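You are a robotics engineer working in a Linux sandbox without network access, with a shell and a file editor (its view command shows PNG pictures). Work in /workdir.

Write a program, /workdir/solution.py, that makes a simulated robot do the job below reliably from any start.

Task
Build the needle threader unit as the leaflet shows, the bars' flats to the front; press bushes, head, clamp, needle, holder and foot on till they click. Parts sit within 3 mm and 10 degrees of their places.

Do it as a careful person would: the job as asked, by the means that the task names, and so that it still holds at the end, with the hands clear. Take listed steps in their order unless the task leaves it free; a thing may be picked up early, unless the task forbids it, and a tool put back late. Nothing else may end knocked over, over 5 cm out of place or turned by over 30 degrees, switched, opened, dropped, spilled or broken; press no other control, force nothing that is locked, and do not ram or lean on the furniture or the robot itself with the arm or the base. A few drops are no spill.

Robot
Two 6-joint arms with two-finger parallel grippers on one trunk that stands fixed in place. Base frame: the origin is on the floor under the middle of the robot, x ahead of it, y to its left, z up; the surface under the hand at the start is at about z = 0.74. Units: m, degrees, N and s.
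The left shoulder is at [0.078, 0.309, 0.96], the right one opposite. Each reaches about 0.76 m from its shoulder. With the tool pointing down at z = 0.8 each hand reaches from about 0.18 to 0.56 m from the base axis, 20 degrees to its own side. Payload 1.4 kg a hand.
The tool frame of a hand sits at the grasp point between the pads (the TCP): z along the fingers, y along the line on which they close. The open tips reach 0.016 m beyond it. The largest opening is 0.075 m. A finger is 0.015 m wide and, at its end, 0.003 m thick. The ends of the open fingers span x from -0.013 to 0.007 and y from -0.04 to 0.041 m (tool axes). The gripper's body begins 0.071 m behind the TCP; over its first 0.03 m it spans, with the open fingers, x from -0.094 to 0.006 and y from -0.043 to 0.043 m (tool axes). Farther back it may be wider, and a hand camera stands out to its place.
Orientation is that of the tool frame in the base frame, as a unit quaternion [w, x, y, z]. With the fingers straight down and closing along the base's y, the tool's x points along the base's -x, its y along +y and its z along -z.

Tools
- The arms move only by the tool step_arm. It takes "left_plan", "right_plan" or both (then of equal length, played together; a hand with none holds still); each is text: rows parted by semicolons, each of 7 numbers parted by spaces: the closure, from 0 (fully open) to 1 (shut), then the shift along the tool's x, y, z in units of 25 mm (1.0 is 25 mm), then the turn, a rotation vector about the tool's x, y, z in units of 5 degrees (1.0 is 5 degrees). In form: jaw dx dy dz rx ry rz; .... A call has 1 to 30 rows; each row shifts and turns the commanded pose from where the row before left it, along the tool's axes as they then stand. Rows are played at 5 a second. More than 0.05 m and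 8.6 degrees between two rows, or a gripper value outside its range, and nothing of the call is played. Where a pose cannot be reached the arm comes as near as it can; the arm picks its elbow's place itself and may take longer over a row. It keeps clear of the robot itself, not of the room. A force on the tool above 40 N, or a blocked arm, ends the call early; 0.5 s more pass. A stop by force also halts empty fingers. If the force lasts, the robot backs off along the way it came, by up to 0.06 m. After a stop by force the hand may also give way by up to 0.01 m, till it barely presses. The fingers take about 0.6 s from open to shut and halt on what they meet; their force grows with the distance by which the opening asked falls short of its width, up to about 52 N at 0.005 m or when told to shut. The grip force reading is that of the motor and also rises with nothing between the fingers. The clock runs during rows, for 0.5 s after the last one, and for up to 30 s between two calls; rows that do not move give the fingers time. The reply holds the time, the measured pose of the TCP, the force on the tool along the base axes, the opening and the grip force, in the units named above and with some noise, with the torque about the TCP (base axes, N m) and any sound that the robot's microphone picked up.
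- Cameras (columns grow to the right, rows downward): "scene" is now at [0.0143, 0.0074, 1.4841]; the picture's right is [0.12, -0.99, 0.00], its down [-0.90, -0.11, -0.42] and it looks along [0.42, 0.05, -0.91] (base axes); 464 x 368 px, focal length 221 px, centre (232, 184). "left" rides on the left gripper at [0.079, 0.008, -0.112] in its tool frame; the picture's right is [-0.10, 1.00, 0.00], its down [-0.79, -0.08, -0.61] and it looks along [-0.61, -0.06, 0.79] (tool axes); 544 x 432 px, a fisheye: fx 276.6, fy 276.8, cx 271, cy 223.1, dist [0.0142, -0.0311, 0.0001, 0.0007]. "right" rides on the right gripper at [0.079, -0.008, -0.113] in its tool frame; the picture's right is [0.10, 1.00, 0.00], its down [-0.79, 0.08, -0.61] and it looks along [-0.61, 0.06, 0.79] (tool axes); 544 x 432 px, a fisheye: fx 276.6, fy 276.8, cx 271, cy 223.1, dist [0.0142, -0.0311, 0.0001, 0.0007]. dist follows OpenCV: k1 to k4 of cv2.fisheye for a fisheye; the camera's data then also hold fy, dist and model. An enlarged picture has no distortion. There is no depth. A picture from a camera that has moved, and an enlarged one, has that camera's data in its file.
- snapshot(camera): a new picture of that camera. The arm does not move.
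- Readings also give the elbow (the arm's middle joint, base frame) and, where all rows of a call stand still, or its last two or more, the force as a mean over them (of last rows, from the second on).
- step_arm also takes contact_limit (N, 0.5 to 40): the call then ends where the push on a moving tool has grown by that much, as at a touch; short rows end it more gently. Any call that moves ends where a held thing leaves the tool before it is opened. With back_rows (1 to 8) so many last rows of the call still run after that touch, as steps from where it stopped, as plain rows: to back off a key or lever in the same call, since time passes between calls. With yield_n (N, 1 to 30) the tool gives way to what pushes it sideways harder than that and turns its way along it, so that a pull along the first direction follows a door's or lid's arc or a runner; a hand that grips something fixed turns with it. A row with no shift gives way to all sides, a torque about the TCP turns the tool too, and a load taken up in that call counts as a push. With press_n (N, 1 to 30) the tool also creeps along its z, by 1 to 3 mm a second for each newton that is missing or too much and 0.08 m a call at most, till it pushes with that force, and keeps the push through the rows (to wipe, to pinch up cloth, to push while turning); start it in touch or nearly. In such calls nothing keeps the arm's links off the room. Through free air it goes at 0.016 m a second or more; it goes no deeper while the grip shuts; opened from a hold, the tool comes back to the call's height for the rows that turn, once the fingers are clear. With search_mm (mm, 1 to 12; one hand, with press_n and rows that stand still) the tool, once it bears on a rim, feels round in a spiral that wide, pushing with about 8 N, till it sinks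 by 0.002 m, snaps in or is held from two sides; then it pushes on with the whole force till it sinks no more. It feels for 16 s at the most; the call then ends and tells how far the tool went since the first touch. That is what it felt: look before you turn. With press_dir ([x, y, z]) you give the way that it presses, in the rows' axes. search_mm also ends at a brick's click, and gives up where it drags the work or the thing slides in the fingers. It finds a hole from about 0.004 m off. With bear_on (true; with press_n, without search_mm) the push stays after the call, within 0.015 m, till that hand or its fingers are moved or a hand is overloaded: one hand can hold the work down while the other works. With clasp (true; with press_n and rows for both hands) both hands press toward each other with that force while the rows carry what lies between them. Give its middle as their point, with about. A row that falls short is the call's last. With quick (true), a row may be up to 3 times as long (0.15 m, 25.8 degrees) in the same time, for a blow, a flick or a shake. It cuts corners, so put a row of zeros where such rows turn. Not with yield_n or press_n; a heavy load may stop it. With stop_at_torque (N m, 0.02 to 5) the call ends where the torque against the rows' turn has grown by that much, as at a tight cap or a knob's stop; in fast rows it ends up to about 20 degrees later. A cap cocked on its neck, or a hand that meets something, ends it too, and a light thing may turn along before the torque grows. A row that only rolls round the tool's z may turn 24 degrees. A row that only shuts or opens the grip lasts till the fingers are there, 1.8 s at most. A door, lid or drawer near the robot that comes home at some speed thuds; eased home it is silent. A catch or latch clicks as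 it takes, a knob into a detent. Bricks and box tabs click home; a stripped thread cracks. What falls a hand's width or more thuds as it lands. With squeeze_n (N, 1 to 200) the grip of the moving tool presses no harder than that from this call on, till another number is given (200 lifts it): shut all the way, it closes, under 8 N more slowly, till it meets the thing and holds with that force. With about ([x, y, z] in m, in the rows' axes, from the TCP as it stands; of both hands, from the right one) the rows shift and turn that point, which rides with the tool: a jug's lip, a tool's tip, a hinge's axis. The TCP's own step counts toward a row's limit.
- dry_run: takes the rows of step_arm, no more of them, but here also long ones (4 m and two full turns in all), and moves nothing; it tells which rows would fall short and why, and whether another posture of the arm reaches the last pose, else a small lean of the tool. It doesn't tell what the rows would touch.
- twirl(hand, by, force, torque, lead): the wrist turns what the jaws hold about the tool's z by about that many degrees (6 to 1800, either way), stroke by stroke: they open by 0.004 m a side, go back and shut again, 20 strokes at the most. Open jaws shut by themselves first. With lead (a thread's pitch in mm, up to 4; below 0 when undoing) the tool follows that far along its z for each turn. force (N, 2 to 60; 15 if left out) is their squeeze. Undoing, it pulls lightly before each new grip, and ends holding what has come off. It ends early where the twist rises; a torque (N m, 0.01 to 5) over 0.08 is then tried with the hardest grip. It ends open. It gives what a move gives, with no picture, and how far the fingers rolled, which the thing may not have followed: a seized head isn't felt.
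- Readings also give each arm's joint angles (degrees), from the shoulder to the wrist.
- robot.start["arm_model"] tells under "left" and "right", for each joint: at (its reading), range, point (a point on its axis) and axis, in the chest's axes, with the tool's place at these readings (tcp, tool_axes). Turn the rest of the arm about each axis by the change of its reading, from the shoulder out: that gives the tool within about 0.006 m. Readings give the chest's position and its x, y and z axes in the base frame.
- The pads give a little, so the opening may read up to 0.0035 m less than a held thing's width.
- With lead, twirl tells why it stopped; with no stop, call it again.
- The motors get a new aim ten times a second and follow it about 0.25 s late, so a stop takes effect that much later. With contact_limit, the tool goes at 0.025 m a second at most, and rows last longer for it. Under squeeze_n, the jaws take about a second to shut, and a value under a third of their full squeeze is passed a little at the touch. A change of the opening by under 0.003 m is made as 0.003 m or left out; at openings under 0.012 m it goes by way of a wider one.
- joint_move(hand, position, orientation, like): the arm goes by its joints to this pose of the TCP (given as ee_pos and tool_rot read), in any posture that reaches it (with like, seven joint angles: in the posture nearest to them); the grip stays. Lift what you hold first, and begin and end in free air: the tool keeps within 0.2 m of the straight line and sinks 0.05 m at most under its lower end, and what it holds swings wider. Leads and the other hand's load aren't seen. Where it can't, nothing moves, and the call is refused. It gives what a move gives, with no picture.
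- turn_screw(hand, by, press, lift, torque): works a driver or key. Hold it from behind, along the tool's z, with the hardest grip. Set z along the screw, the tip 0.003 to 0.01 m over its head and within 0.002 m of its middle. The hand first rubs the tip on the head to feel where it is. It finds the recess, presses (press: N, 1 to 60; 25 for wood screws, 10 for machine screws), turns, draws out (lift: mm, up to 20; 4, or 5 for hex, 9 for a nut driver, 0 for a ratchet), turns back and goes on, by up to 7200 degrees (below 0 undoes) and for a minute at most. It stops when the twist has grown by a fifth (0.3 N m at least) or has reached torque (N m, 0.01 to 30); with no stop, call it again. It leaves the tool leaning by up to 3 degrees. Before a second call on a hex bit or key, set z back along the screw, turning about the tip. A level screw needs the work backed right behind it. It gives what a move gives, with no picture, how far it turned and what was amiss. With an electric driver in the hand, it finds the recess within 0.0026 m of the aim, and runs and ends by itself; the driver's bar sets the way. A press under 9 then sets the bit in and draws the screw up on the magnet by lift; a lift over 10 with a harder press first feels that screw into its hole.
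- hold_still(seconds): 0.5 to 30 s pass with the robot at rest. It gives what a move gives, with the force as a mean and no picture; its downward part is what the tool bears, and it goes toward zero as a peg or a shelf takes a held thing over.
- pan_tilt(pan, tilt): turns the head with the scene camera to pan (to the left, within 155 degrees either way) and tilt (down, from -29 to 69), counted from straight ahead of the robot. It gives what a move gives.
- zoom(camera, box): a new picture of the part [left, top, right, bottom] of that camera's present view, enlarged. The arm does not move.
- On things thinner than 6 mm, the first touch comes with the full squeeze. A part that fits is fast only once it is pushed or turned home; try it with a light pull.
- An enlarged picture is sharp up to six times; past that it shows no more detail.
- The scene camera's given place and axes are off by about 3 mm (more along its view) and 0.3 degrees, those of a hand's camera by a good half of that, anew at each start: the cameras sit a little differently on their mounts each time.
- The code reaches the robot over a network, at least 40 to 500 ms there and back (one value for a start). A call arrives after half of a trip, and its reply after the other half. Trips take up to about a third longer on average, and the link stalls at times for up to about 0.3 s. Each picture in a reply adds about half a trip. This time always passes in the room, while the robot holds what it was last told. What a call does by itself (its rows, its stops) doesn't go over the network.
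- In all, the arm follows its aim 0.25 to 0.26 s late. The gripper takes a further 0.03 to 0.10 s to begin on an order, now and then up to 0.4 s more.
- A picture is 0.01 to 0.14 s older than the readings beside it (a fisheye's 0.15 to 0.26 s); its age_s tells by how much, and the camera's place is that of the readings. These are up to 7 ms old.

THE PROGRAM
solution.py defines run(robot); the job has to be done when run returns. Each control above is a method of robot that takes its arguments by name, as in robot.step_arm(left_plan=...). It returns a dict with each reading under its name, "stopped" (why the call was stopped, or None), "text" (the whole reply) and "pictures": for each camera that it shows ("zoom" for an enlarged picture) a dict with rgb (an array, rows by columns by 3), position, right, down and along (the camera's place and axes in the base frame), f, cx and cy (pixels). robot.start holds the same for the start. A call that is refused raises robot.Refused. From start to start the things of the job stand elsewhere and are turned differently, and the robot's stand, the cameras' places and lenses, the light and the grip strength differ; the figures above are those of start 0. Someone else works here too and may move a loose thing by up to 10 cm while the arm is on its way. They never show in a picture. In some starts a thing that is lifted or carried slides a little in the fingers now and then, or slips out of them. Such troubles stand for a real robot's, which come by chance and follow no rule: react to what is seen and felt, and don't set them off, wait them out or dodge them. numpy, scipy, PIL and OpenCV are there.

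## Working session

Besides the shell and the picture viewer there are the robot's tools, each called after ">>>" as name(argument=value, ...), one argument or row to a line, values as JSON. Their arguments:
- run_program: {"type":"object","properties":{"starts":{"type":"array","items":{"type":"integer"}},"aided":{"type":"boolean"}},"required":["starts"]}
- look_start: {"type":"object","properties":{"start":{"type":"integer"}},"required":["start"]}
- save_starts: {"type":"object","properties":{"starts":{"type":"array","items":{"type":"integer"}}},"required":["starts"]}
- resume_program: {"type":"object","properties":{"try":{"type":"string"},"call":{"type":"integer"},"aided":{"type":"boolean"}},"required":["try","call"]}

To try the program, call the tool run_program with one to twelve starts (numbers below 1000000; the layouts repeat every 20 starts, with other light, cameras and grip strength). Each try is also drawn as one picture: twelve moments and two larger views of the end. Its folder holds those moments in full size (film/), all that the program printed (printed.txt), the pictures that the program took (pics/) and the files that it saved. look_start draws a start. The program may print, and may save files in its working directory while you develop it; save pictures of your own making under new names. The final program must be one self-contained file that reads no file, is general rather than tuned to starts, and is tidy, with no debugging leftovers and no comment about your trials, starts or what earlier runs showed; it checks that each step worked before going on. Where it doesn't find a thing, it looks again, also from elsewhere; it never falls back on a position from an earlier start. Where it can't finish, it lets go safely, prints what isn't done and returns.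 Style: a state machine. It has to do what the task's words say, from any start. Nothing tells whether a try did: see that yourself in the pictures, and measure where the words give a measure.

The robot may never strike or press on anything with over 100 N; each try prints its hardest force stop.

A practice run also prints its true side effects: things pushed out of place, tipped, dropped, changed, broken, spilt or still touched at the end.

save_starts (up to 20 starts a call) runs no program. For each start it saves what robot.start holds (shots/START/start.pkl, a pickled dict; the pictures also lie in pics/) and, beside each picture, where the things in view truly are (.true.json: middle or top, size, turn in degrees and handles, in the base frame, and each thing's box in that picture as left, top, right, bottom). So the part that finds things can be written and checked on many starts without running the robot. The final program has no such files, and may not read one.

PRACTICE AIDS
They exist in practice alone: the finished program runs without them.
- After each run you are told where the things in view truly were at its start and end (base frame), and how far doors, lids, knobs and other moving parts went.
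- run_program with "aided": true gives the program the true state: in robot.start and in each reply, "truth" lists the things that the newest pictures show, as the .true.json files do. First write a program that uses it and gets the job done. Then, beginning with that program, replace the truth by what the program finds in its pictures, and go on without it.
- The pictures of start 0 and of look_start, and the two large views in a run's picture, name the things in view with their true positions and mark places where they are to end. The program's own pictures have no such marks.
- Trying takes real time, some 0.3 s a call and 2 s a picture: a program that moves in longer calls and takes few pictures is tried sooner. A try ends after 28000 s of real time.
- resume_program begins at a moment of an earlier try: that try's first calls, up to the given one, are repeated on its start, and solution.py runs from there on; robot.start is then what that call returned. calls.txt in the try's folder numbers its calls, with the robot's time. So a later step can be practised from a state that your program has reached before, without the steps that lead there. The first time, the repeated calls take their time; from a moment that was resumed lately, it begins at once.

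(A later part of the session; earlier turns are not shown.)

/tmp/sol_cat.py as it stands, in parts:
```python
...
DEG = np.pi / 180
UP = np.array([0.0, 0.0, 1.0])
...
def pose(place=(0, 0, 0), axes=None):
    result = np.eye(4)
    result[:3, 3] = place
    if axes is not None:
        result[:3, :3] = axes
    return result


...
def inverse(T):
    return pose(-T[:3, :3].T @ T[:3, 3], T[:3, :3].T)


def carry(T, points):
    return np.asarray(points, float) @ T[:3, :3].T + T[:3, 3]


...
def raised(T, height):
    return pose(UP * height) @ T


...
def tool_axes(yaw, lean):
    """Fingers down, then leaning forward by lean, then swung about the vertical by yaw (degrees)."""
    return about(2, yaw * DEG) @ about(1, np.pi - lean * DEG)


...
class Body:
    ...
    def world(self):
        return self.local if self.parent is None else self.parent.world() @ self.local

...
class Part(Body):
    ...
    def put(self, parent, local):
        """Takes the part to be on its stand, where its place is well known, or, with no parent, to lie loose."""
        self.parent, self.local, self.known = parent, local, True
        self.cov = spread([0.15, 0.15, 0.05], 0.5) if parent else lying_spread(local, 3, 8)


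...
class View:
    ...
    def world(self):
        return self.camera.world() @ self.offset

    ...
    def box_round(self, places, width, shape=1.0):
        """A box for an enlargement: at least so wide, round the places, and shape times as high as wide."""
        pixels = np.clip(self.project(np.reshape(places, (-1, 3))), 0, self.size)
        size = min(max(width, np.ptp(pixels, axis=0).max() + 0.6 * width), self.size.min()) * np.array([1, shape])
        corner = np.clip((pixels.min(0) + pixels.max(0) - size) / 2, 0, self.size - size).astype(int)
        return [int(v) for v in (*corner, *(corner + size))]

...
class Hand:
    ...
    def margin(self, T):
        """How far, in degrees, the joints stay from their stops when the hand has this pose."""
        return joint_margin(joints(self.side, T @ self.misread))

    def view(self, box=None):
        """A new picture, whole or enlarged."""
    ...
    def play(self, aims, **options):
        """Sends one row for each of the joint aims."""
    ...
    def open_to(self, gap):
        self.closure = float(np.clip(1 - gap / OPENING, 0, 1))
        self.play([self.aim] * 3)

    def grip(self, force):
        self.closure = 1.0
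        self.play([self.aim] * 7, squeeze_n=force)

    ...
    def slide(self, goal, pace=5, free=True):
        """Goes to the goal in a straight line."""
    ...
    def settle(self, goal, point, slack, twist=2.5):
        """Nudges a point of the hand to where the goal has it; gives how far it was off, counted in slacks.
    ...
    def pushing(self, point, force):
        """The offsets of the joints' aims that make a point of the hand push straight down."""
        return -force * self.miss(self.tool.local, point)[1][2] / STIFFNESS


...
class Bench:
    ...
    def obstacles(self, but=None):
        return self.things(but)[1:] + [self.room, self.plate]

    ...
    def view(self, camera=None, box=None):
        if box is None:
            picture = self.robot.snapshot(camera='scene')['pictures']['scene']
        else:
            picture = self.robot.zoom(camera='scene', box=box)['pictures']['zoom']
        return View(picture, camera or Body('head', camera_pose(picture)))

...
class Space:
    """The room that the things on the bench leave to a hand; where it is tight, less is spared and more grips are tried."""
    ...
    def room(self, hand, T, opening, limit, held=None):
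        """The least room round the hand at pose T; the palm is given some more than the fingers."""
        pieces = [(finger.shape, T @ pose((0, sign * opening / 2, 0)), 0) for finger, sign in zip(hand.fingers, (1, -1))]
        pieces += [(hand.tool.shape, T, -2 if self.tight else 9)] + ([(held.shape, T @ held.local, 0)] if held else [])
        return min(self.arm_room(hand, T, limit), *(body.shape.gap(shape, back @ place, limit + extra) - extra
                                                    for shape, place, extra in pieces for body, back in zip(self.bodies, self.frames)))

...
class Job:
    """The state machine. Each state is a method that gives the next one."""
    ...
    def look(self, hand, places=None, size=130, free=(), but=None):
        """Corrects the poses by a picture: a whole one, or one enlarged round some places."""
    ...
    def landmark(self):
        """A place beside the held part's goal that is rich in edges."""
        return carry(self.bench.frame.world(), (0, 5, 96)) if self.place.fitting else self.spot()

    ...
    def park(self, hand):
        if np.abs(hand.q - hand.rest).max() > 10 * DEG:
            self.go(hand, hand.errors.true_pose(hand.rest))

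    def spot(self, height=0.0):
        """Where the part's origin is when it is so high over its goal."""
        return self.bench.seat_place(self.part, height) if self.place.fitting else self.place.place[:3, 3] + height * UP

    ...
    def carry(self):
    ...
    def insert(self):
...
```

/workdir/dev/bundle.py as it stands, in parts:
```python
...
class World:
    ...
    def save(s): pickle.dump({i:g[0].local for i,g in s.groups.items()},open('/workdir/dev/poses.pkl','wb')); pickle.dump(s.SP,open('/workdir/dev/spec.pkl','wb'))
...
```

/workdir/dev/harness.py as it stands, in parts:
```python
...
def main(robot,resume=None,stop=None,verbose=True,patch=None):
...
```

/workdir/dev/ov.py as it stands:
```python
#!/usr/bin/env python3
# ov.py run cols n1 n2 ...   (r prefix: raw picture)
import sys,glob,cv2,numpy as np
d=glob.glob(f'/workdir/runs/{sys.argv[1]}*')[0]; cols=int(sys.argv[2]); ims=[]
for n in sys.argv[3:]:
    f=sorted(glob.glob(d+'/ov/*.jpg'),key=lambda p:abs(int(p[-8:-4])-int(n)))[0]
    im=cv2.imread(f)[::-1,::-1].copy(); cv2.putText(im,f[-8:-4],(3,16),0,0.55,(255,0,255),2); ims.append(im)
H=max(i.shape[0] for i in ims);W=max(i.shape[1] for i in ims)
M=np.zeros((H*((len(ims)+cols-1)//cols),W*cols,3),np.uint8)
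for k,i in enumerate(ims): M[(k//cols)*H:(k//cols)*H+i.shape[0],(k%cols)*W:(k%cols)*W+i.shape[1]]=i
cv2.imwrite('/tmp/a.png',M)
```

```bash
cd /workdir; python3 /tmp/fp.py "rear bush" | cut -c1-170 | tail -90
```

```text
302 1 left(-30, 25) INS off [0.75 2.05 1.54] tilt [-0.02 -0.44] yaw -30.1 2.0@15 1.8@15 0.8@14 0.4@3 end 0.34
304 1 left(-30, 25) INS off [0.73 0.61 1.75] tilt [-0.24 -0.32] yaw 15.0 -0.5@11 -0.6@13 -0.6@13 1.2@1 end 1.4
423 1 right(90, 0) INS off [ 0.31 -0.18 1.77] tilt [ 0.11 -0.15] yaw 134.9 0.6@10 0.5@15 0.5@14 1.6@2 end 1.95
423 2 right(45, 16) INS off [ 0.11 -0.01 1.26] tilt [-0.01 -0.11] yaw 0.1 0.6@12 0.3@14 -0.4@15 0.4@2 end 0.31
426 1 left(-30, 20) INS off [-0.46 -0.55 1.02] tilt [-0.04 -0.12] yaw 14.8 0.7@11 0.5@14 -0.3@14 0.2@1 end 0.32
431 1 left(-30, 16) INS off [-0.47 -0.7 1.09] tilt [0.13 0. ] yaw 45.1 1.3@11 1.1@14 -0.2@15 0.2@4 end 0.24
433 1 left(-75, 50) INS off [0.1 0.18 1.56] tilt [0.17 0.1 ] yaw -74.9 0.4@12 0.3@14 0.3@14 1.3@2 end 1.32
438 1 left(-30, 30) INS off [0.52 0.33 1.88] tilt [-0.08 0.11] yaw 15.2 2.1@10 1.9@15 1.1@15 1.0@2 end 0.44
447 1 left(-30, 25) INS off [ 0.47 -0.13 1.11] tilt [ 0. -0.04] yaw 15.2 -0.2@11 -0.4@12 -0.6@14 0.6@2 end 0.66
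452 1 right(30, 25) INS off [ 0.8 -0.3 1.8] tilt [-0.23 -0.17] yaw -15.3 1.5@11 1.3@13 0.3@15 0.8@0 end 0.5
470 1 left(-30, 20) INS off [-0.19 -1.41 1.44] tilt [-0.06 0.22] yaw -29.6 0.4@11 -0.2@14 -0.3@14 1.6@3 end 1.46
470 2 left(-30, 20) INS off [0.64 0.4 1.12] tilt [0.11 0.13] yaw 0.3 -0.1@12 -0.5@14 -0.6@15 1.0@4 end 1.3
470 3 left(-30, 20) INS off [ 0.04 -1.1 1.41] tilt [0.15 0.36] yaw -0.1 -0.3@12 -0.4@12 -0.2@17 0.9@3 end 1.55
470 4 left(-30, 20) INS off [0.57 0.54 1.75] tilt [-0.15 0.08] yaw -0.0 -0.2@14 -0.3@15 -0.3@16 1.3@4 end 1.43
470 5 left(-30, 20) INS off [ 0.11 -0.14 1.52] tilt [0.08 0.1 ] yaw -0.1 -0.1@17 -0.2@15 -0.1@15 1.6@2 end 1.55
301 1 left(-30, 20) INS off [0.2 0.14 1.25] tilt [ 0.06 -0.11] yaw -44.9 1.2@11 1.1@15 ! -0.1@15 -0.0@2 end -0.01
304 2 left(-15, 25) INS off [0.24 0.31 1.37] tilt [-0.05 -0.08] yaw 0.4 -0.9@12 -1.1@15 ! -2.0@14 0.0@2 end 0.05
308 1 right(30, 35) INS off [-0.46 0.49 1.43] tilt [-0.1 -0.16] yaw -15.1 0.9@12 0.7@16 ! -0.2@14 0.2@3 end 0.19
309 1 right(45, 16) INS off [-0.04 -0.09 1.23] tilt [-0.06 -0.09] yaw -14.9 0.8@11 0.4@14 ! -0.6@14 0.2@1 end 0.19
310 1 left(-30, 20) INS off [-0.3 -0.53 1.75] tilt [-0.03 0.2 ] yaw -0.2 0.5@13 0.3@14 ! -1.1@14 0.9@1 end 0.88
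311 1 left(-30, 12) INS off [-0. 0.1 1.55] tilt [-0.06 -0.06] yaw 45.3 1.6@11 1.4@14 ! 0.3@14 0.4@1 end 0.36
312 1 right(45, 25) INS off [ 0.28 -0.62 1.7 ] tilt [-0.14 0.11] yaw -15.1 1.3@10 1.0@15 ! -0.2@14 0.4@2 end 0.41
314 1 left(-15, 20) INS off [-0.31 -0.23 1.29] tilt [-0.1 -0.1] yaw -30.3 1.6@10 1.4@16 ! 0.5@15 0.4@1 end 0.4
316 1 right(30, 20) INS off [ 0.38 -0.59 1.67] tilt [-0.09 0.12] yaw -15.1 1.4@14 1.2@15 ! -0.1@14 0.4@2 end 0.4
317 1 left(-75, 30) INS off [-0.72 -0.79 0.9 ] tilt [0.26 0.26] yaw -29.9 -0.1@12 -0.2@13 ! -1.4@13 -0.4@1 end -0.44
403 1 left(-45, 25) INS off [-0.51 -0.36 1.23] tilt [-0.01 0.1 ] yaw -30.0 0.8@11 0.6@11 ! -0.2@13 0.3@1 end 0.29
413 1 left(-75, 50) INS off [-0.59 -1.06 1.37] tilt [0.19 0.32] yaw -74.9 0.7@11 0.3@13 ! -0.6@13 0.1@3 end 0.13
415 1 right(45, 16) INS off [-0.34 -0.06 1.49] tilt [-0.18 0.19] yaw 0.3 0.3@10 -0.1@14 ! -0.5@13 0.2@-1 end 0.22
419 1 left(-15, 25) INS off [-0.14 -0.34 1.25] tilt [0.05 0.36] yaw -14.8 0.3@13 -0.0@14 ! -1.0@14 0.1@3 end 0.11
422 1 left(-30, 25) INS off [-0.09 -0.51 1.61] tilt [-0.08 0.32] yaw -29.8 2.2@13 1.9@16 ! 0.7@14 0.4@1 end 0.39
425 1 left(-45, 20) INS off [-0.74 -0.51 0.75] tilt [ 0.88 -0.85] yaw 29.5 0.4@13 -0.2@14 ! -1.1@14 0.0@0 end 0.03
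429 1 right(45, 16) INS off [-0.32 -0.36 2.03] tilt [ 0.13 -0.1 ] yaw -30.2 1.3@10 1.1@12 ! 0.1@14 0.7@1 end 0.66
433 2 left(-30, 20) INS off [-0.26 -0.24 1.29] tilt [ 0.01 -0. ] yaw 0.1 1.2@11 0.9@15 ! -0.3@14 -0.1@3 end -0.08
434 1 left(-15, 16) INS off [-0.33 -0.59 1.23] tilt [ 0.07 -0.31] yaw -45.3 1.4@11 1.0@14 ! 0.0@16 0.0@2 end 0.
435 1 right(45, 16) INS off [-0.25 -0.08 1.18] tilt [0.06 0.11] yaw 0.2 0.1@11 0.0@15 ! -1.3@13 -0.3@2 end -0.31
437 1 right(90, 40) INS off [-0.04 1.45 1.76] tilt [ 0.28 -0.88] yaw -44.9 1.3@11 1.1@12 ! 0.1@12 0.4@0 end 0.36
440 1 right(45, 12) INS off [-1.74 1.8 1.59] tilt [-0.02 -0.38] yaw 15.0 1.1@10 0.9@15 ! -0.3@12 0.1@-1 end 0.12
441 1 left(-30, 20) INS off [-0.37 -1.19 1.45] tilt [ 0.01 -0.03] yaw -45.0 1.7@10 1.3@15 ! 0.3@14 0.4@0 end 0.4
443 1 right(90, 0) INS off [-0.14 0.03 2.33] tilt [-0.09 0.33] yaw 135.2 0.9@9 0.7@14 ! 0.1@12 0.7@2 end 0.72
444 1 left(-15, 25) INS off [-0.18 -0.85 1.34] tilt [-0.25 -0.12] yaw 14.6 -0.4@12 -0.9@14 ! -1.9@12 0.1@2 end 0.08
449 1 right(45, 16) INS off [-1. 0.81 1.28] tilt [-0.09 -0.14] yaw -14.6 0.8@10 0.6@14 ! -0.5@14 0.2@2 end 0.17
456 1 right(29, 20) INS off [ 0.09 -0.49 1.42] tilt [-0.09 0.02] yaw -30.1 1.1@13 0.9@16 ! 0.0@13 0.4@-0 end 0.38
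457 1 right(45, 20) INS off [-0.31 0.69 1.44] tilt [0.02 0.05] yaw -14.9 1.4@11 1.2@15 ! 0.1@14 0.2@1 end 0.16
459 1 left(-15, 25) INS off [-0.18 -0.02 1.23] tilt [-0.12 -0.25] yaw -60.1 0.6@13 0.1@14 ! -0.6@15 0.2@2 end 0.22
460 1 left(-45, 20) INS off [-0.16 -0.83 2.11] tilt [0.16 0.17] yaw 0.1 1.3@10 1.0@13 ! -0.0@12 0.5@0 end 0.48
461 1 left(-30, 20) INS off [-0.19 -0.41 1.06] tilt [-0.07 0.04] yaw -45.1 1.1@13 1.0@14 ! -0.1@14 -0.2@0 end -0.16
463 1 right(90, 0) INS off [ 0.43 -0.9 1.51] tilt [-0.04 -0.29] yaw 134.7 0.6@12 0.3@15 ! -0.7@13 0.5@2 end 0.51
464 1 left(-30, 25) INS off [ 0.49 -0.17 1.48] tilt [-0.07 -0.13] yaw 15.1 -0.6@12 -0.9@13 ! -1.8@12 0.1@1 end 0.05
467 1 left(-30, 25) INS off [-0. 0.22 1.25] tilt [0.09 0.37] yaw 15.1 0.1@12 -0.0@14 ! -1.2@14 0.4@2 end 0.37
468 1 left(-30, 35) INS off [-0.06 -0.05 1.35] tilt [-0.11 -0.04] yaw 0.1 0.6@12 0.3@13 ! -0.7@15 0.6@3 end 0.58
472 1 right(45, 25) INS off [-0.31 -0.12 1.01] tilt [ 0.07 -0.18] yaw -15.1 0.9@11 0.5@13 ! -0.8@11 -0.3@2 end -0.31
473 1 left(-75, 50) INS off [ 0.09 -0.08 1.44] tilt [0.7 0.26] yaw -74.9 0.6@12 0.3@13 ! -0.5@12 0.3@2 end 0.27
475 1 right(45, 20) INS off [-0.1 0.35 1.73] tilt [0.01 0.04] yaw -0.0 0.3@10 0.1@14 ! -0.6@14 0.3@3 end 0.26
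476 1 right(30, 20) INS off [-0.57 0.63 1.6 ] tilt [-0.01 -0.04] yaw -15.1 1.2@13 1.0@14 ! 0.0@14 0.5@0 end 0.51
479 1 left(-15, 25) INS off [-0.29 0.11 1.2 ] tilt [-0.14 -0.16] yaw -15.2 0.2@11 -0.0@14 ! -1.1@12 -0.0@2 end -0.04
```

```bash
cd /workdir; cat runs/045_start470/solution.py; ls runs/045_start470/pics; cat runs/045_start470/calls.txt | tail -20
```

```text
import sys; sys.path.insert(0,'/workdir/dev')
import harness
from ld import *
def run(robot):
    def patch(job):
        def press(self):
            hand,part=self.hand,self.part
            base=hand.q; point=part.local[:3,3]; k=0
            try:
              for push in (27,31,34,37,40):
                hand.play([base+hand.pushing(point,share*push) for share in (0.5,0.7,0.85,1,1,1)])
                v=hand.view(hand.lens.box_round(part.world()[:3,3]+8*UP,70))
                Image.fromarray(v.rgb).save(f'load{k}.png'); k+=1
                T=harness.SPY.truth; T=[t for v in T.values() for t in v] if isinstance(T,dict) else T
                harness.log('push',push,'depth %.1f'%self.depth(),hand.force,(hand.aim-hand.q)/DEG,[ {k:t[k] for k in t if k in('centre','tilt','yaw')} for t in T if 'bush' in t['name'] or 'frame' in t['name']])
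                hand.play([base+hand.pushing(point,share*push) for share in (0.75,0.5)])
                if hand.clicks: break
              hand.play([(hand.aim + hand.q) / 2, hand.q, hand.q])
            except Interrupted as e: harness.log(e)
            harness.log('depth',self.depth()); hand.open_to(30)
            return None
        Job.press=press
    harness.main(robot,resume='/workdir/runs/043_start470/ck/0091_press_rear_bush.pkl',patch=patch)
113_zoom.json
113_zoom.png
116_zoom.json
116_zoom.png
120_zoom.json
120_zoom.png
85 127.7 s step_arm
86 129.0 s step_arm
87 130.4 s step_arm
88 131.7 s step_arm
89 134.9 s step_arm
90 138.1 s step_arm
91 140.1 s step_arm
92 142.2 s step_arm
93 142.2 s zoom
94 143.4 s step_arm
95 145.2 s step_arm
96 145.3 s zoom
97 146.7 s step_arm
98 148.4 s step_arm
99 148.5 s zoom
100 150.1 s step_arm
101 152.2 s step_arm
102 153.3 s hold_still
103 154.1 s joint_move
104 155.4 s step_arm
```

```bash
cd /workdir; python3 - <<'E'
import cv2,numpy as np,glob
ims=[cv2.imread(f)[::-1,::-1] for f in sorted(glob.glob('runs/045_start470/load*.png'))]
print([i.shape for i in ims])
cv2.imwrite('/tmp/a.png',np.hstack(ims))
E
```

```text
[(544, 544, 3), (544, 544, 3), (544, 544, 3)]
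```

View /tmp/a.png

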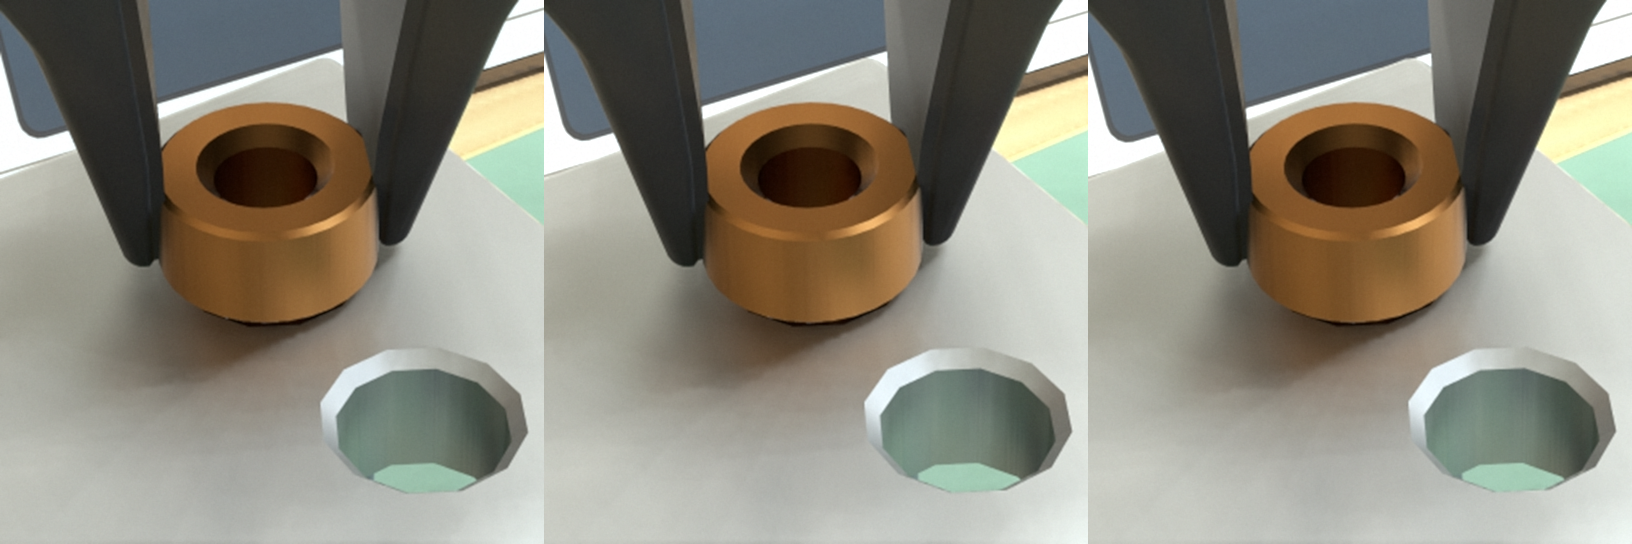

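```bash
cd /workdir; cat > solution.py <<'E'
import sys; sys.path.insert(0,'/workdir/dev')
import harness
from ld import *
def run(robot):
    def patch(job):
        def press(self):
            hand,part=self.hand,self.part
            log=harness.log
            def tr():
                T=harness.SPY.truth; T=[t for v in T.values() for t in v] if isinstance(T,dict) else T
                return [ [t[k] for k in t if k in('centre','tilt')] for t in T if 'bush' in t['name']]
            top=self.spot()+17*UP
            corner=np.array([6.2,0,15.5])
            hgt=lambda: carry(hand.tool.local,corner)[2]-top[2]+8
            log('lag',hand.lag/DEG,'tug',hand.tug/DEG)
            log('corner over plate %.1f'%hgt())
            part.put(None,part.world())
            hand.open_to(30); base=hand.q
            log('opened %.1f'%hgt())
            for push in (4,7,10,13):
                hand.play([base+hand.pushing(corner,push)]*4); log('push',push,'corner %.1f'%hgt(),hand.force)
            hand.play([hand.q]*2)
            self.look(hand,[top,self.landmark()],130); log('seen corner %.1f'%hgt())
            hand.slide(raised(hand.tool.local,16),3,free=False)
            hand.grip(30)
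            point=np.array([4.5,0,15.5])
            for k in range(2):
                self.look(hand,[top,self.landmark()],130)
                goal=pose(top+UP*4-carry(hand.tool.local,point))@hand.tool.local
                if k==0: hand.slide(goal,3)
                hand.settle(goal,point,np.diag([0.7,0.7,2]),10)
            base=hand.q
            hand.slide(raised(hand.tool.local,-6),2,free=False)
            base=hand.q
            try:
              for push in (10,18,22,25,28,31):
                hand.play([base+hand.pushing(point,share*push) for share in (0.7,0.85,1,1,1,0.75,0.5)])
                v=hand.view(hand.lens.box_round(top,70)); Image.fromarray(v.rgb).save(f'load{push}.png')
                log('top push',push,'corner %.1f'%hgt(),(carry(hand.tool.local,point)-top).round(1),hand.force,tr())
                if hand.clicks: break
              hand.play([(hand.aim + hand.q) / 2, hand.q, hand.q])
            except Interrupted as e: harness.log(e)
            hand.slide(raised(hand.tool.local,16),3,free=False)
            v=hand.view(hand.lens.box_round(top,70)); log(tr(),hand.clicks)
            return None
        Job.press=press
    harness.main(robot,resume='/workdir/runs/043_start470/ck/0091_press_rear_bush.pkl',patch=patch)
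E
```

```text
(no output)
```

>>> resume_program(
  try="043_start470",
  call=91,
  aided=true,
)

```text
start 470: the program ran to its end; ended at 178 s after 28 calls; force stops 0; side effects: none; picture: runs/047_start470/film.png
truly, at the start (base frame, m): threader shaft middle [0.52, 0.24, 0.812], turned -90.0 degrees; needle bar middle [0.521, -0.03, 0.818], turned -90.0 degrees; presser bar middle [0.521, -0.095, 0.835], turned -90.0 degrees; oil ring middle [0.45, -0.03, 0.764], turned -90.0 degrees; presser spring middle [0.45, -0.095, 0.778], turned -90.0 degrees; presser collar middle [0.45, -0.16, 0.765], turned -90.0 degrees; threader lever middle [0.45, 0.255, 0.766], turned -90.0 degrees; stop collar middle [0.45, 0.33, 0.765], turned -90.0 degrees; bronze bush middle [0.313, 0.177, 0.761], turned -65.0 degrees; bronze bush middle [0.295, 0.333, 0.761], turned 6.0 degrees; threader head middle [0.394, 0.236, 0.767], turned -90.0 degrees; needle clamp middle [0.39, -0.036, 0.77], turned -90.0 degrees; foot holder middle [0.388, -0.095, 0.771], turned -90.0 degrees; zigzag foot middle [0.385, -0.16, 0.765], turned -90.0 degrees; head frame middle [0.45, 0.105, 0.818], turned -90.0 degrees; threader parts board middle [0.425, 0.105, 0.758], turned -90.0 degrees
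truly, at the end (base frame, m): threader shaft middle [0.52, 0.24, 0.812], turned -90.0 degrees; needle bar middle [0.521, -0.03, 0.818], turned -90.0 degrees; presser bar middle [0.521, -0.095, 0.835], turned -90.0 degrees; oil ring middle [0.45, -0.03, 0.764], turned -90.0 degrees; presser spring middle [0.45, -0.095, 0.778], turned -90.0 degrees; presser collar middle [0.45, -0.16, 0.765], turned -90.0 degrees; return spring middle [0.52, 0.305, 0.772], turned -90.0 degrees; threader lever middle [0.45, 0.255, 0.766], turned -90.0 degrees; stop collar middle [0.45, 0.33, 0.765], turned -90.0 degrees; bronze bush middle [0.467, 0.093, 0.849], turned -21.0 degrees; threader head middle [0.394, 0.236, 0.767], turned -90.0 degrees; needle clamp middle [0.39, -0.036, 0.77], turned -90.0 degrees; machine needle middle [0.33, -0.03, 0.772], turned -90.0 degrees; foot holder middle [0.388, -0.095, 0.771], turned -90.0 degrees; zigzag foot middle [0.385, -0.16, 0.765], turned -90.0 degrees; head frame middle [0.45, 0.105, 0.818], turned -90.0 degrees
```

```bash
cd /workdir; cat runs/047_start470/log.txt | grep -v nudge | cut -c1-260; python3 - <<'E'
import cv2,numpy as np,glob
ims=[cv2.resize(cv2.imread(f)[::-1,::-1],(380,380)) for f in sorted(glob.glob('runs/047_start470/load*.png'))]
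cv2.imwrite('/tmp/a.png',np.hstack(ims))
E
```

```text
  91  140.1 lag [[0.55 1.5  0.34 1.14 1.39 1.06]
 [0.46 1.81 1.15 0.78 1.38 0.95]] tug [[0.7  1.8  1.02 1.77 1.5  1.86]
 [0.77 3.1  2.47 1.82 1.5  2.2 ]]
  91  140.1 corner over plate 3.6
  92  141.5 opened 3.8
  93  142.9 push 4 corner 3.7 [ 3.03 -1.44  5.33]
  94  144.3 push 7 corner 3.1 [ 1.2  -0.7   6.57]
  95  145.6 push 10 corner 2.9 [ 2.88 -1.22 10.61]
  96  147.0 push 13 corner 2.5 [ 2.14 -0.77 12.47]
  98  148.2    fit Z all 0.43/960 part -0.03/184 left [-0.1, 0.2, -0.4, -0.0, -0.1, 0.1]
  98  148.2       true rear bush [0.1 1.3 0.2] yaw 68/-29 tilt 0/0 
  98  148.2 seen corner 3.7
  99  151.4    slide 16 miss [ 0.68 -0.71  2.54 -0.11 -0.47  0.07] F [ 0.6 -1.  -1.1] gap 29.6
 101  154.2    fit Z all 0.51/1058 part -0.04/159 left [0.4, -0.6, 0.4, 0.0, 0.0, 0.0]
 101  154.2       true rear bush [0.1 1.3 0.2] yaw 68/-29 tilt 0/0 
 102  156.8    slide 6 miss [-0.83 -0.92 -0.99  0.34  0.3   0.1 ] F [ 0.2 -0.4  0.6] gap 0.0
 105  160.3    settle [-0.9 -0.8 -1.   0.3  0.3  0.1] 3 -> [-0.2  0.  -0.   0.6 -0.   0.1]
 106  160.3    fit Z all 0.48/973 part -0.05/148 left [-0.2, 0.6, -0.3, -0.1, 0.0, -0.0]
 106  160.3       true rear bush [0.1 1.3 0.2] yaw 69/-29 tilt 0/0 
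 107  162.0    settle [-0.6 -0.9 -0.2  0.   0.   0. ] 1 -> [-0.5 -0.2 -0.4  0.4 -0.2 -1. ]
 108  164.3    slide 6 miss [ 0.08  1.03 -4.8   0.08  0.1   0.13] F [ 1.2 -1.   5.6] gap 0.0
 110  166.3 top push 10 corner 10.2 [ 0.3 -0.9  2.8] [ 0.9 -0.2  7.3] [[[0.467, 0.093, 0.85], 2]]
 112  168.8 top push 18 corner 9.8 [ 0.  -1.5  2.4] [-2.   0.4  9. ] [[[0.467, 0.093, 0.85], 2]]
 114  171.1 top push 22 corner 9.6 [ 0.4 -0.3  2.2] [-1.2  0.3 11.9] [[[0.467, 0.093, 0.85], 3]]
 115  173.3    !! step_arm None left joints allow a turn about the tool's z of: [120.0, -120.0] | heard: snap
 116  173.3 top push 25 corner 8.7 [-0.7 -1.4  1.3] [-0.1 -0.6 13.7] [[[0.467, 0.093, 0.849], 1]]
 118  177.6    slide 16 miss [ 1.84 -1.2   2.73 -0.13 -0.39 -0.04] F [-1.7  0.7 -1.2] gap 0.0
 119  177.6 [[[0.467, 0.093, 0.849], 0]] 1
```

View /tmp/a.png

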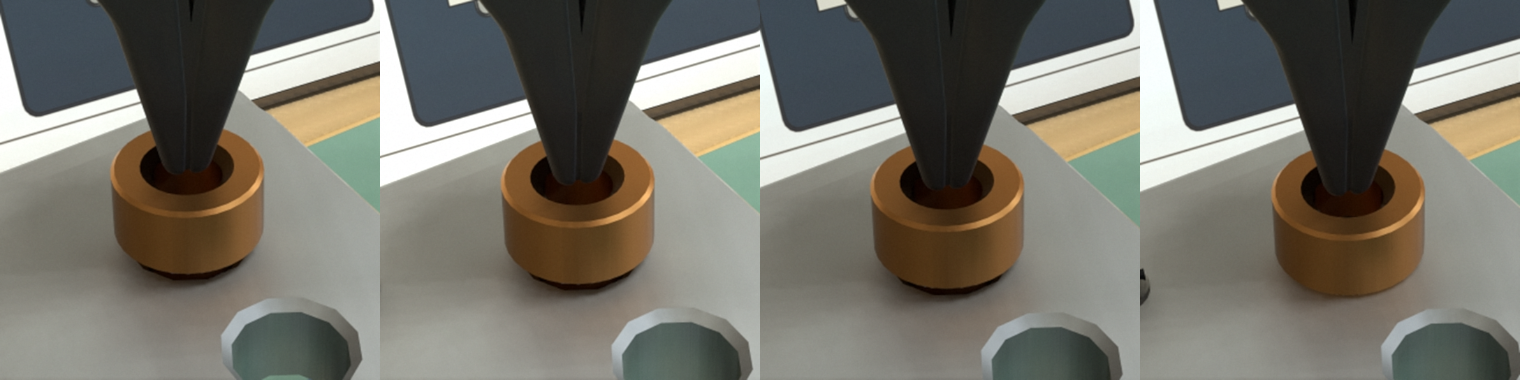

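```bash
cd /workdir; for r in runs/043_*; do echo $r; grep -a " camera " $r/log.txt | cut -c1-120; done; python3 dev/ov.py 043_start470 2 8 11
```

```text
runs/043_start460
   8    8.6    fit Z all 0.27/460  camera [-0.0, -0.1, 3.6, 0.5, 0.2, -0.0]
  11   12.0    fit Z all 0.32/551  camera [0.3, -0.0, -0.1, -0.1, -0.1, 0.0]
  19   30.7    fit Z all 0.37/458  camera [-0.8, 0.8, -2.9, 0.2, -0.2, 0.1]
  22   34.0    fit Z all 0.34/522  camera [0.1, 0.1, -0.1, -0.0, -0.1, 0.2]
runs/043_start461
   8    8.7    fit Z all 0.32/460  camera [-0.8, 0.3, 2.3, 0.2, 0.3, -0.1]
  11   12.9    fit Z all 0.28/598  camera [0.4, 0.0, -0.4, -0.1, -0.1, -0.1]
  19   31.0    fit Z all 0.35/462  camera [2.1, 0.1, 2.5, 0.2, -0.3, 0.1]
  22   34.9    fit Z all 0.31/584  camera [-0.1, 0.1, 0.1, 0.0, 0.0, 0.1]
runs/043_start463
   8    8.1    fit Z all 0.30/458  camera [0.1, 0.8, 2.3, 0.4, 0.1, -0.0]
  11   11.1    fit Z all 0.31/595  camera [0.2, 0.1, -0.4, -0.0, -0.1, 0.0]
  19   29.8    fit Z all 0.36/462  camera [1.5, 0.3, -4.2, 0.4, -0.2, 0.1]
  22   32.9    fit Z all 0.32/581  camera [-0.2, 0.0, -0.1, -0.0, 0.0, 0.1]
runs/043_start464
   8    6.8    fit Z all 0.29/459  camera [-1.3, -0.3, 2.8, 0.4, 0.1, -0.2]
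  11    9.9    fit Z all 0.31/591  camera [0.4, -0.1, 0.0, -0.1, -0.1, 0.0]
  19   26.5    fit Z all 0.35/459  camera [-1.0, 0.4, -0.0, 0.2, -0.4, 0.1]
  22   29.5    fit Z all 0.32/525  camera [-0.0, -0.0, 0.0, -0.0, -0.0, 0.1]
runs/043_start467
   8    9.6    fit Z all 0.30/462  camera [1.3, 1.2, 0.4, 0.3, 0.1, -0.2]
  11   13.5    fit Z all 0.30/520  camera [0.2, 0.0, -0.1, -0.0, -0.1, 0.0]
  19   34.1    fit Z all 0.36/456  camera [0.8, -1.1, -1.3, 0.4, -0.3, 0.0]
  22   38.0    fit Z all 0.32/576  camera [-0.3, -0.1, -0.1, -0.1, 0.1, -0.0]
runs/043_start468
   8    6.9    fit Z all 0.32/458  camera [-0.5, 0.9, 2.0, 0.3, 0.2, -0.2]
  11    9.8    fit Z all 0.27/599  camera [0.3, 0.1, -0.3, 0.0, -0.1, -0.1]
  19   27.6    fit Z all 0.37/460  camera [0.5, -0.3, 2.8, 0.3, -0.2, 0.0]
  22   30.4    fit Z all 0.34/590  camera [-0.1, -0.0, -0.1, -0.0, 0.0, 0.0]
runs/043_start470
   8    6.8    fit Z all 0.30/456  camera [1.1, -2.2, 0.4, 0.4, 0.2, -0.0]
  11    9.6    fit Z all 0.32/512  camera [0.5, -0.2, 0.1, -0.1, -0.2, -0.1]
  19   25.4    fit Z all 0.31/457  camera [0.7, -0.4, -0.9, 0.3, -0.2, 0.1]
  22   28.2    fit Z all 0.32/584  camera [-0.4, -0.2, -0.2, -0.1, 0.1, -0.0]
runs/043_start472
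   8    9.0    fit Z all 0.32/460  camera [-0.7, 0.9, -1.1, 0.4, -0.0, 0.0]
  11   13.0    fit Z all 0.31/588  camera [0.1, 0.1, -0.2, -0.0, -0.0, -0.0]
  19   33.4    fit Z all 0.32/460  camera [-0.5, 0.6, -0.4, 0.3, -0.2, 0.2]
  22   37.2    fit Z all 0.34/543  camera [-0.1, -0.1, -0.0, -0.1, 0.0, 0.0]
runs/043_start473
   8    9.9    fit Z all 0.33/456  camera [-1.2, -0.3, -1.6, 0.2, 0.3, -0.2]
  11   13.8    fit Z all 0.32/586  camera [0.3, 0.2, -0.4, 0.0, -0.1, -0.1]
  19   32.4    fit Z all 0.31/459  camera [-0.8, -0.4, 1.8, 0.4, -0.1, 0.1]
  22   36.3    fit Z all 0.35/533  camera [-0.1, -0.1, -0.1, -0.1, 0.0, 0.0]
runs/043_start475
   8    9.6    fit Z all 0.32/462  camera [-0.5, 1.5, 3.8, 0.3, 0.1, -0.1]
  11   13.3    fit Z all 0.28/600  camera [0.4, -0.2, -0.2, -0.1, -0.2, 0.1]
  19   33.1    fit Z all 0.39/454  camera [0.8, -2.7, 1.4, 0.1, -0.2, 0.2]
  22   36.8    fit Z all 0.33/587  camera [-0.1, -0.1, 0.0, -0.1, 0.0, 0.0]
runs/043_start476
   8    7.8    fit Z all 0.32/463  camera [-1.5, 0.2, 6.0, 0.4, 0.1, -0.2]
  11   10.7    fit Z all 0.29/590  camera [0.1, 0.0, -0.1, -0.0, -0.0, -0.0]
  19   29.8    fit Z all 0.37/457  camera [1.2, -0.8, 1.5, 0.4, -0.2, 0.0]
  22   32.6    fit Z all 0.34/585  camera [-0.3, -0.1, -0.1, -0.1, 0.1, -0.0]
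runs/043_start479
   8    8.5    fit Z all 0.34/453  camera [1.3, -1.8, -0.5, 0.4, 0.1, -0.1]
  11   12.1    fit Z all 0.31/516  camera [0.3, 0.1, -0.3, 0.0, -0.1, 0.0]
  19   29.6    fit Z all 0.35/454  camera [0.5, -1.5, 1.1, 0.4, -0.1, 0.1]
  22   33.2    fit Z all 0.28/583  camera [-0.1, 0.5, 0.0, 0.1, 0.0, 0.0]
```

View /tmp/a.png

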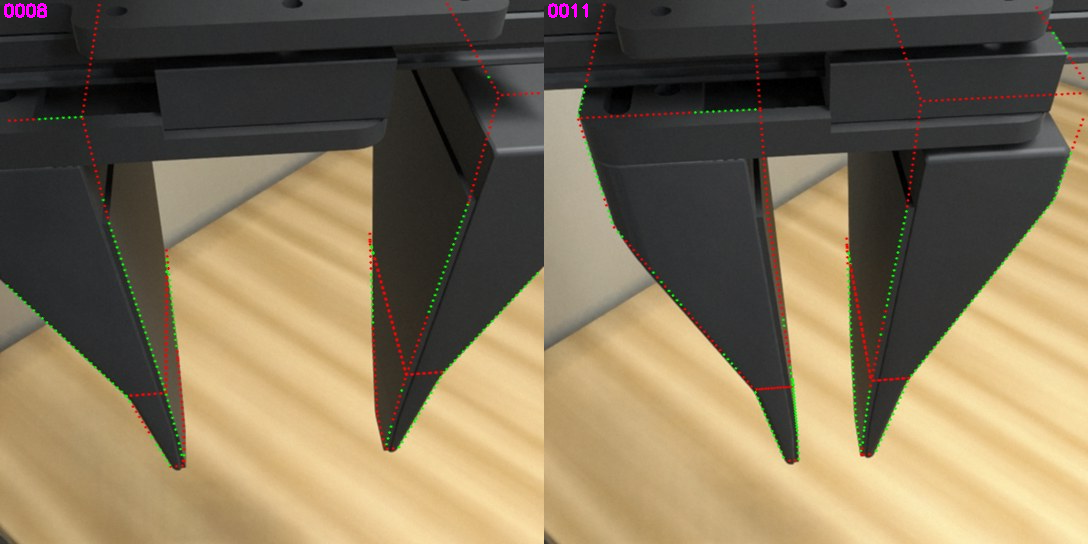

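```bash
cd /workdir; ls runs/043_start470/ck | head -4; ls runs/043_start461/ck | head -3; cat > dev/touch.py <<'E'
import sys; sys.path.insert(0,'/workdir/dev')
import harness
from ld import *
def go(robot,ck):
    def patch(job):
        def test(self):
            log=harness.log; b=self.bench; hand=self.hands[0]; self.part=None
            spot=carry(b.board.local,(-100,45,0.2))
            for lean,gap in ((20,30),(20,16),(0,16),(-12,16),(40,16),(20,0)):
                axes=tool_axes(-30,lean)
                corners=np.array([[x,s*gap/2+s*1.5,15.5] for x in (-3.6,6.2) for s in (1,-1)])
                low=corners[(corners@axes[2]).argmin()]*[1,0,1]
                goal=pose(spot-axes@low,axes)
                if hand.margin(goal)<3: log('skip',lean); continue
                self.go(hand,raised(goal,25),gap or 0.01)
                self.look(hand); self.look(hand,[spot,carry(b.board.local,(-40,20,14))],160)
                hand.slide(raised(goal,8),3)
                hand.slide(raised(goal,-1),1.5,free=False)
                base=hand.q
                hand.play([base+hand.pushing(low,p) for p in (5,8,10,10,8,8)])
                out=[]
                for k in range(2):
                    f=self.look(hand,[spot,carry(b.board.local,(-40,20,14))],160)
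                    out.append((carry(hand.tool.local,corners)[:,2]-spot[2]).round(1))
                Image.fromarray(hand.view(hand.lens.box_round(carry(hand.tool.local,low),80)).rgb).save(f'load_{lean}_{gap}.png')
                log('TOUCH',lean,gap,out,hand.force)
                hand.play([hand.q]*2)
                hand.slide(raised(goal,25),4,free=False)
            return None
        Job.choose=test; Job.plan=test
    harness.main(robot,resume=ck,patch=patch)
E
cat > solution.py <<'E'
import sys; sys.path.insert(0,'/workdir/dev')
import touch
def run(robot): touch.go(robot,'/workdir/runs/043_start470/ck/0050_plan_rear_bush.pkl')
E
```

```text
0028_choose_.pkl
0028_search_rear_bush.pkl
0036_plan_rear_bush.pkl
0041_search_rear_bush.pkl
0028_choose_.pkl
0028_search_rear_bush.pkl
0036_plan_rear_bush.pkl
```

>>> resume_program(
  try="043_start470",
  call=50,
  aided=true,
)

```text
start 470: the program ran to its end; ended at 115 s after 30 calls; force stops 0; side effects: tu frame is still touched; picture: runs/048_start470/film.png
truly, at the start (base frame, m): threader shaft middle [0.52, 0.24, 0.812], turned -90.0 degrees; needle bar middle [0.521, -0.03, 0.818], turned -90.0 degrees; presser bar middle [0.521, -0.095, 0.835], turned -90.0 degrees; oil ring middle [0.45, -0.03, 0.764], turned -90.0 degrees; presser spring middle [0.45, -0.095, 0.778], turned -90.0 degrees; presser collar middle [0.45, -0.16, 0.765], turned -90.0 degrees; threader lever middle [0.45, 0.255, 0.766], turned -90.0 degrees; stop collar middle [0.45, 0.33, 0.765], turned -90.0 degrees; bronze bush middle [0.313, 0.177, 0.761], turned -65.0 degrees; bronze bush middle [0.295, 0.333, 0.761], turned 6.0 degrees; threader head middle [0.394, 0.236, 0.767], turned -90.0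 degrees; needle clamp middle [0.39, -0.036, 0.77], turned -90.0 degrees; foot holder middle [0.388, -0.095, 0.771], turned -90.0 degrees; zigzag foot middle [0.385, -0.16, 0.765], turned -90.0 degrees; head frame middle [0.45, 0.105, 0.818], turned -90.0 degrees; threader parts board middle [0.425, 0.105, 0.758], turned -90.0 degrees
truly, at the end (base frame, m): threader shaft middle [0.52, 0.24, 0.812], turned -90.0 degrees; needle bar middle [0.521, -0.03, 0.818], turned -90.0 degrees; presser bar middle [0.521, -0.095, 0.835], turned -90.0 degrees; presser spring middle [0.45, -0.095, 0.778], turned -90.0 degrees; presser collar middle [0.45, -0.16, 0.765], turned -90.0 degrees; return spring middle [0.52, 0.305, 0.772], turned -90.0 degrees; threader lever middle [0.45, 0.255, 0.766], turned -90.0 degrees; stop collar middle [0.45, 0.33, 0.765], turned -90.0 degrees; bronze bush middle [0.313, 0.177, 0.761], turned -65.0 degrees; bronze bush middle [0.368, 0.309, 0.761], turned 5.0 degrees; threader head middle [0.394, 0.236, 0.767], turned -90.0 degrees; needle clamp middle [0.39, -0.036, 0.77], turned -90.0 degrees; machine needle middle [0.33, -0.03, 0.772], turned -90.0 degrees; foot holder middle [0.388, -0.095, 0.771], turned -90.0 degrees; zigzag foot middle [0.385, -0.16, 0.765], turned -90.0 degrees; threader parts board middle [0.425, 0.105, 0.758], turned -90.0 degrees
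test was cut short: the hand has stopped short
Traceback (most recent call last):
  File "/workdir/dev/harness.py", line 126, in main
    try: job.run(getattr(job,state))
         ~~~~~~~^^^^^^^^^^^^^^^^^^^^
  File "/tmp/sol_cat.py", line 1441, in run
    state = state()
  File "/workdir/dev/harness.py", line 120, in f
    try: return old(j)
                ~~~^^^
  File "/tmp/sol_cat.py", line 1845, in recover
    if part.parent is hand.tool:
       ^^^^^^^^^^^
AttributeError: 'NoneType' object has no attribute 'parent'
```

```bash
cd /workdir; cat runs/048_start470/log.txt | grep -v nudge | cut -c1-200 | head -50; python3 - <<'E'
import cv2,numpy as np,glob
ims=[cv2.resize(cv2.imread(f)[::-1,::-1],(380,380)) for f in sorted(glob.glob('runs/048_start470/load*.png'))]
cv2.imwrite('/tmp/a.png',np.hstack(ims))
E
```

```text
  53   75.8    fit W all 0.54/2249  left [1.5, 5.2, 0.0, -0.3, 0.1, -0.1]
  54   75.8    fit Z all 0.77/467  left [0.2, -0.2, -0.0, 0.1, 0.3, 0.0]
  55   79.5    slide 17 miss [ 0.   -0.14 -0.73 -0.03 -0.11  0.03] F [ 0.3 -0.5  1.1] gap 30.0
  56   82.5    slide 10 miss [ 0.98 -0.91 -4.12  0.01 -0.06 -0.09] F [-2.4  2.5  7.4] gap 30.0
  58   84.3    fit Z all 0.71/466  left [0.5, 1.1, -1.0, -0.1, 0.1, 0.0]
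  59   84.3    fit Z all 0.74/454  left [0.1, -0.0, -0.1, 0.0, 0.1, 0.0]
  60   84.3 TOUCH 20 30 [array([7.2, 7.2, 3.9, 3.9]), array([7.3, 7.3, 4. , 4. ])] [ 0.7 -0.5  5.8]
  62   89.2    slide 21 miss [-0.62 -1.25 -0.46  0.09  0.27  0.06] F [-0.2  0.1 -0.5] gap 30.0
  65   92.3    fit W all 0.48/2306  left [-0.6, -0.4, 0.7, 0.0, -0.3, -0.0]
  66   92.3    fit Z all 0.70/523  left [0.3, -0.1, 0.1, 0.0, 0.1, -0.0]
  67   95.8    slide 17 miss [ 0.04 -0.71  0.89  0.03 -0.01 -0.07] F [1.1 0.7 0.8] gap 16.0
  68   98.6    slide 8 miss [ 0.84  0.09 -4.42 -0.04  0.04  0.15] F [-1.7  1.9  8.6] gap 16.0
  70  100.4    fit Z all 0.71/368  left [-0.3, -0.8, -0.8, -0.1, 0.1, 0.2]
  71  100.4    fit Z all 0.71/372  left [0.1, 0.0, -0.1, -0.0, 0.0, 0.0]
  72  100.4 TOUCH 20 16 [array([7.1, 7. , 3.7, 3.7]), array([7.2, 7.1, 3.8, 3.8])] [-1.4  0.6  8.2]
  74  105.2    slide 21 miss [ 0.31  1.35  1.22 -0.24 -0.12  0.3 ] F [ 0.6 -0.5 -1.3] gap 16.0
  77  109.5    fit W all 0.56/2005  left [-2.5, 1.2, -0.4, -0.4, -0.4, -0.2]
  78  109.5    fit Z all 0.73/271  left [0.3, -0.2, 0.0, 0.0, 0.1, -0.0]
# real 187
  79  113.9 RECOVER  
  80  115.0 Traceback (most recent call last):
  File "/workdir/dev/harness.py", line 126, in main
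    try: job.run(getattr(job,state))
         ~~~~~~~^^^^^^^^^^^^^^^^^^^^
  File "/tmp/sol_cat.py", line 1441, in run
    state = state()
  File "/workdir/dev/harness.py", line 120, in f
    try: return old(j)
                ~~~^^^
  File "/tmp/sol_cat.py", line 1845, in recover
    if part.parent is hand.tool:
       ^^^^^^^^^^^
AttributeError: 'NoneType' object has no attribute 'parent'
```

View /tmp/a.png

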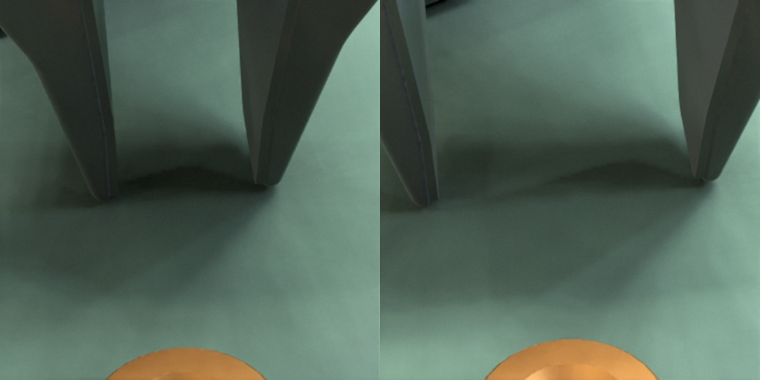

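```bash
cd /workdir; cat > dev/touch.py <<'E'
import sys; sys.path.insert(0,'/workdir/dev')
import harness
from ld import *
def go(robot,ck=None):
    def patch(job):
        def test(self):
            log=harness.log; b=self.bench
            spot=carry(b.frame.world(),(9,8,96)); tip=np.array([6.2,0,15.5])
            space=Space(b.obstacles())
            for hand in self.hands:
              bearing=np.arctan2(spot[1]-300*hand.side,spot[0]-60)/DEG
              for leans in ((20,25,30,15),(40,35,45)):
                goals=[(lean,yaw,pose(spot-axes@tip,axes)) for lean in leans for yaw in bearing+np.array([0,-15,15,-30,30]) for axes in [tool_axes(yaw,lean)]]
                goals=[g for g in goals if min(hand.margin(g[2]),hand.margin(raised(g[2],25)))>6 and space.room(hand,raised(g[2],8),0,8)>6]
                if not goals: log('TOUCH skip',hand.name,leans); continue
                lean,yaw,goal=goals[0]
                self.go(hand,raised(goal,25),0.01)
                self.look(hand); self.look(hand,spot,130)
                hand.slide(raised(goal,8),3)
                hand.slide(raised(goal,-2),1.5,free=False)
                base=hand.q
                hand.play([base+hand.pushing(tip,p) for p in (5,8,10,10,8,6)])
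                out=[]
                for k in range(2):
                    f=self.look(hand,spot,130)
                    out.append((carry(hand.tool.local,tip)-spot).round(1))
                Image.fromarray(hand.view(hand.lens.box_round(carry(hand.tool.local,tip),80)).rgb).save(f'load_{hand.name}_{lean}.png')
                log('TOUCH',hand.name,lean,round(yaw),*out,hand.force,'cam',(inverse(hand.mount)@hand.camera.local)[:3,3].round(1))
                hand.play([hand.q]*2)
                hand.slide(raised(goal,25),4,free=False)
              self.park(hand)
            return None
        Job.choose=test; Job.plan=test
    harness.main(robot,resume=ck,patch=patch)
E
cat > solution.py <<'E'
import sys; sys.path.insert(0,'/workdir/dev')
import touch
def run(robot): touch.go(robot)
E
```

```text
(no output)
```

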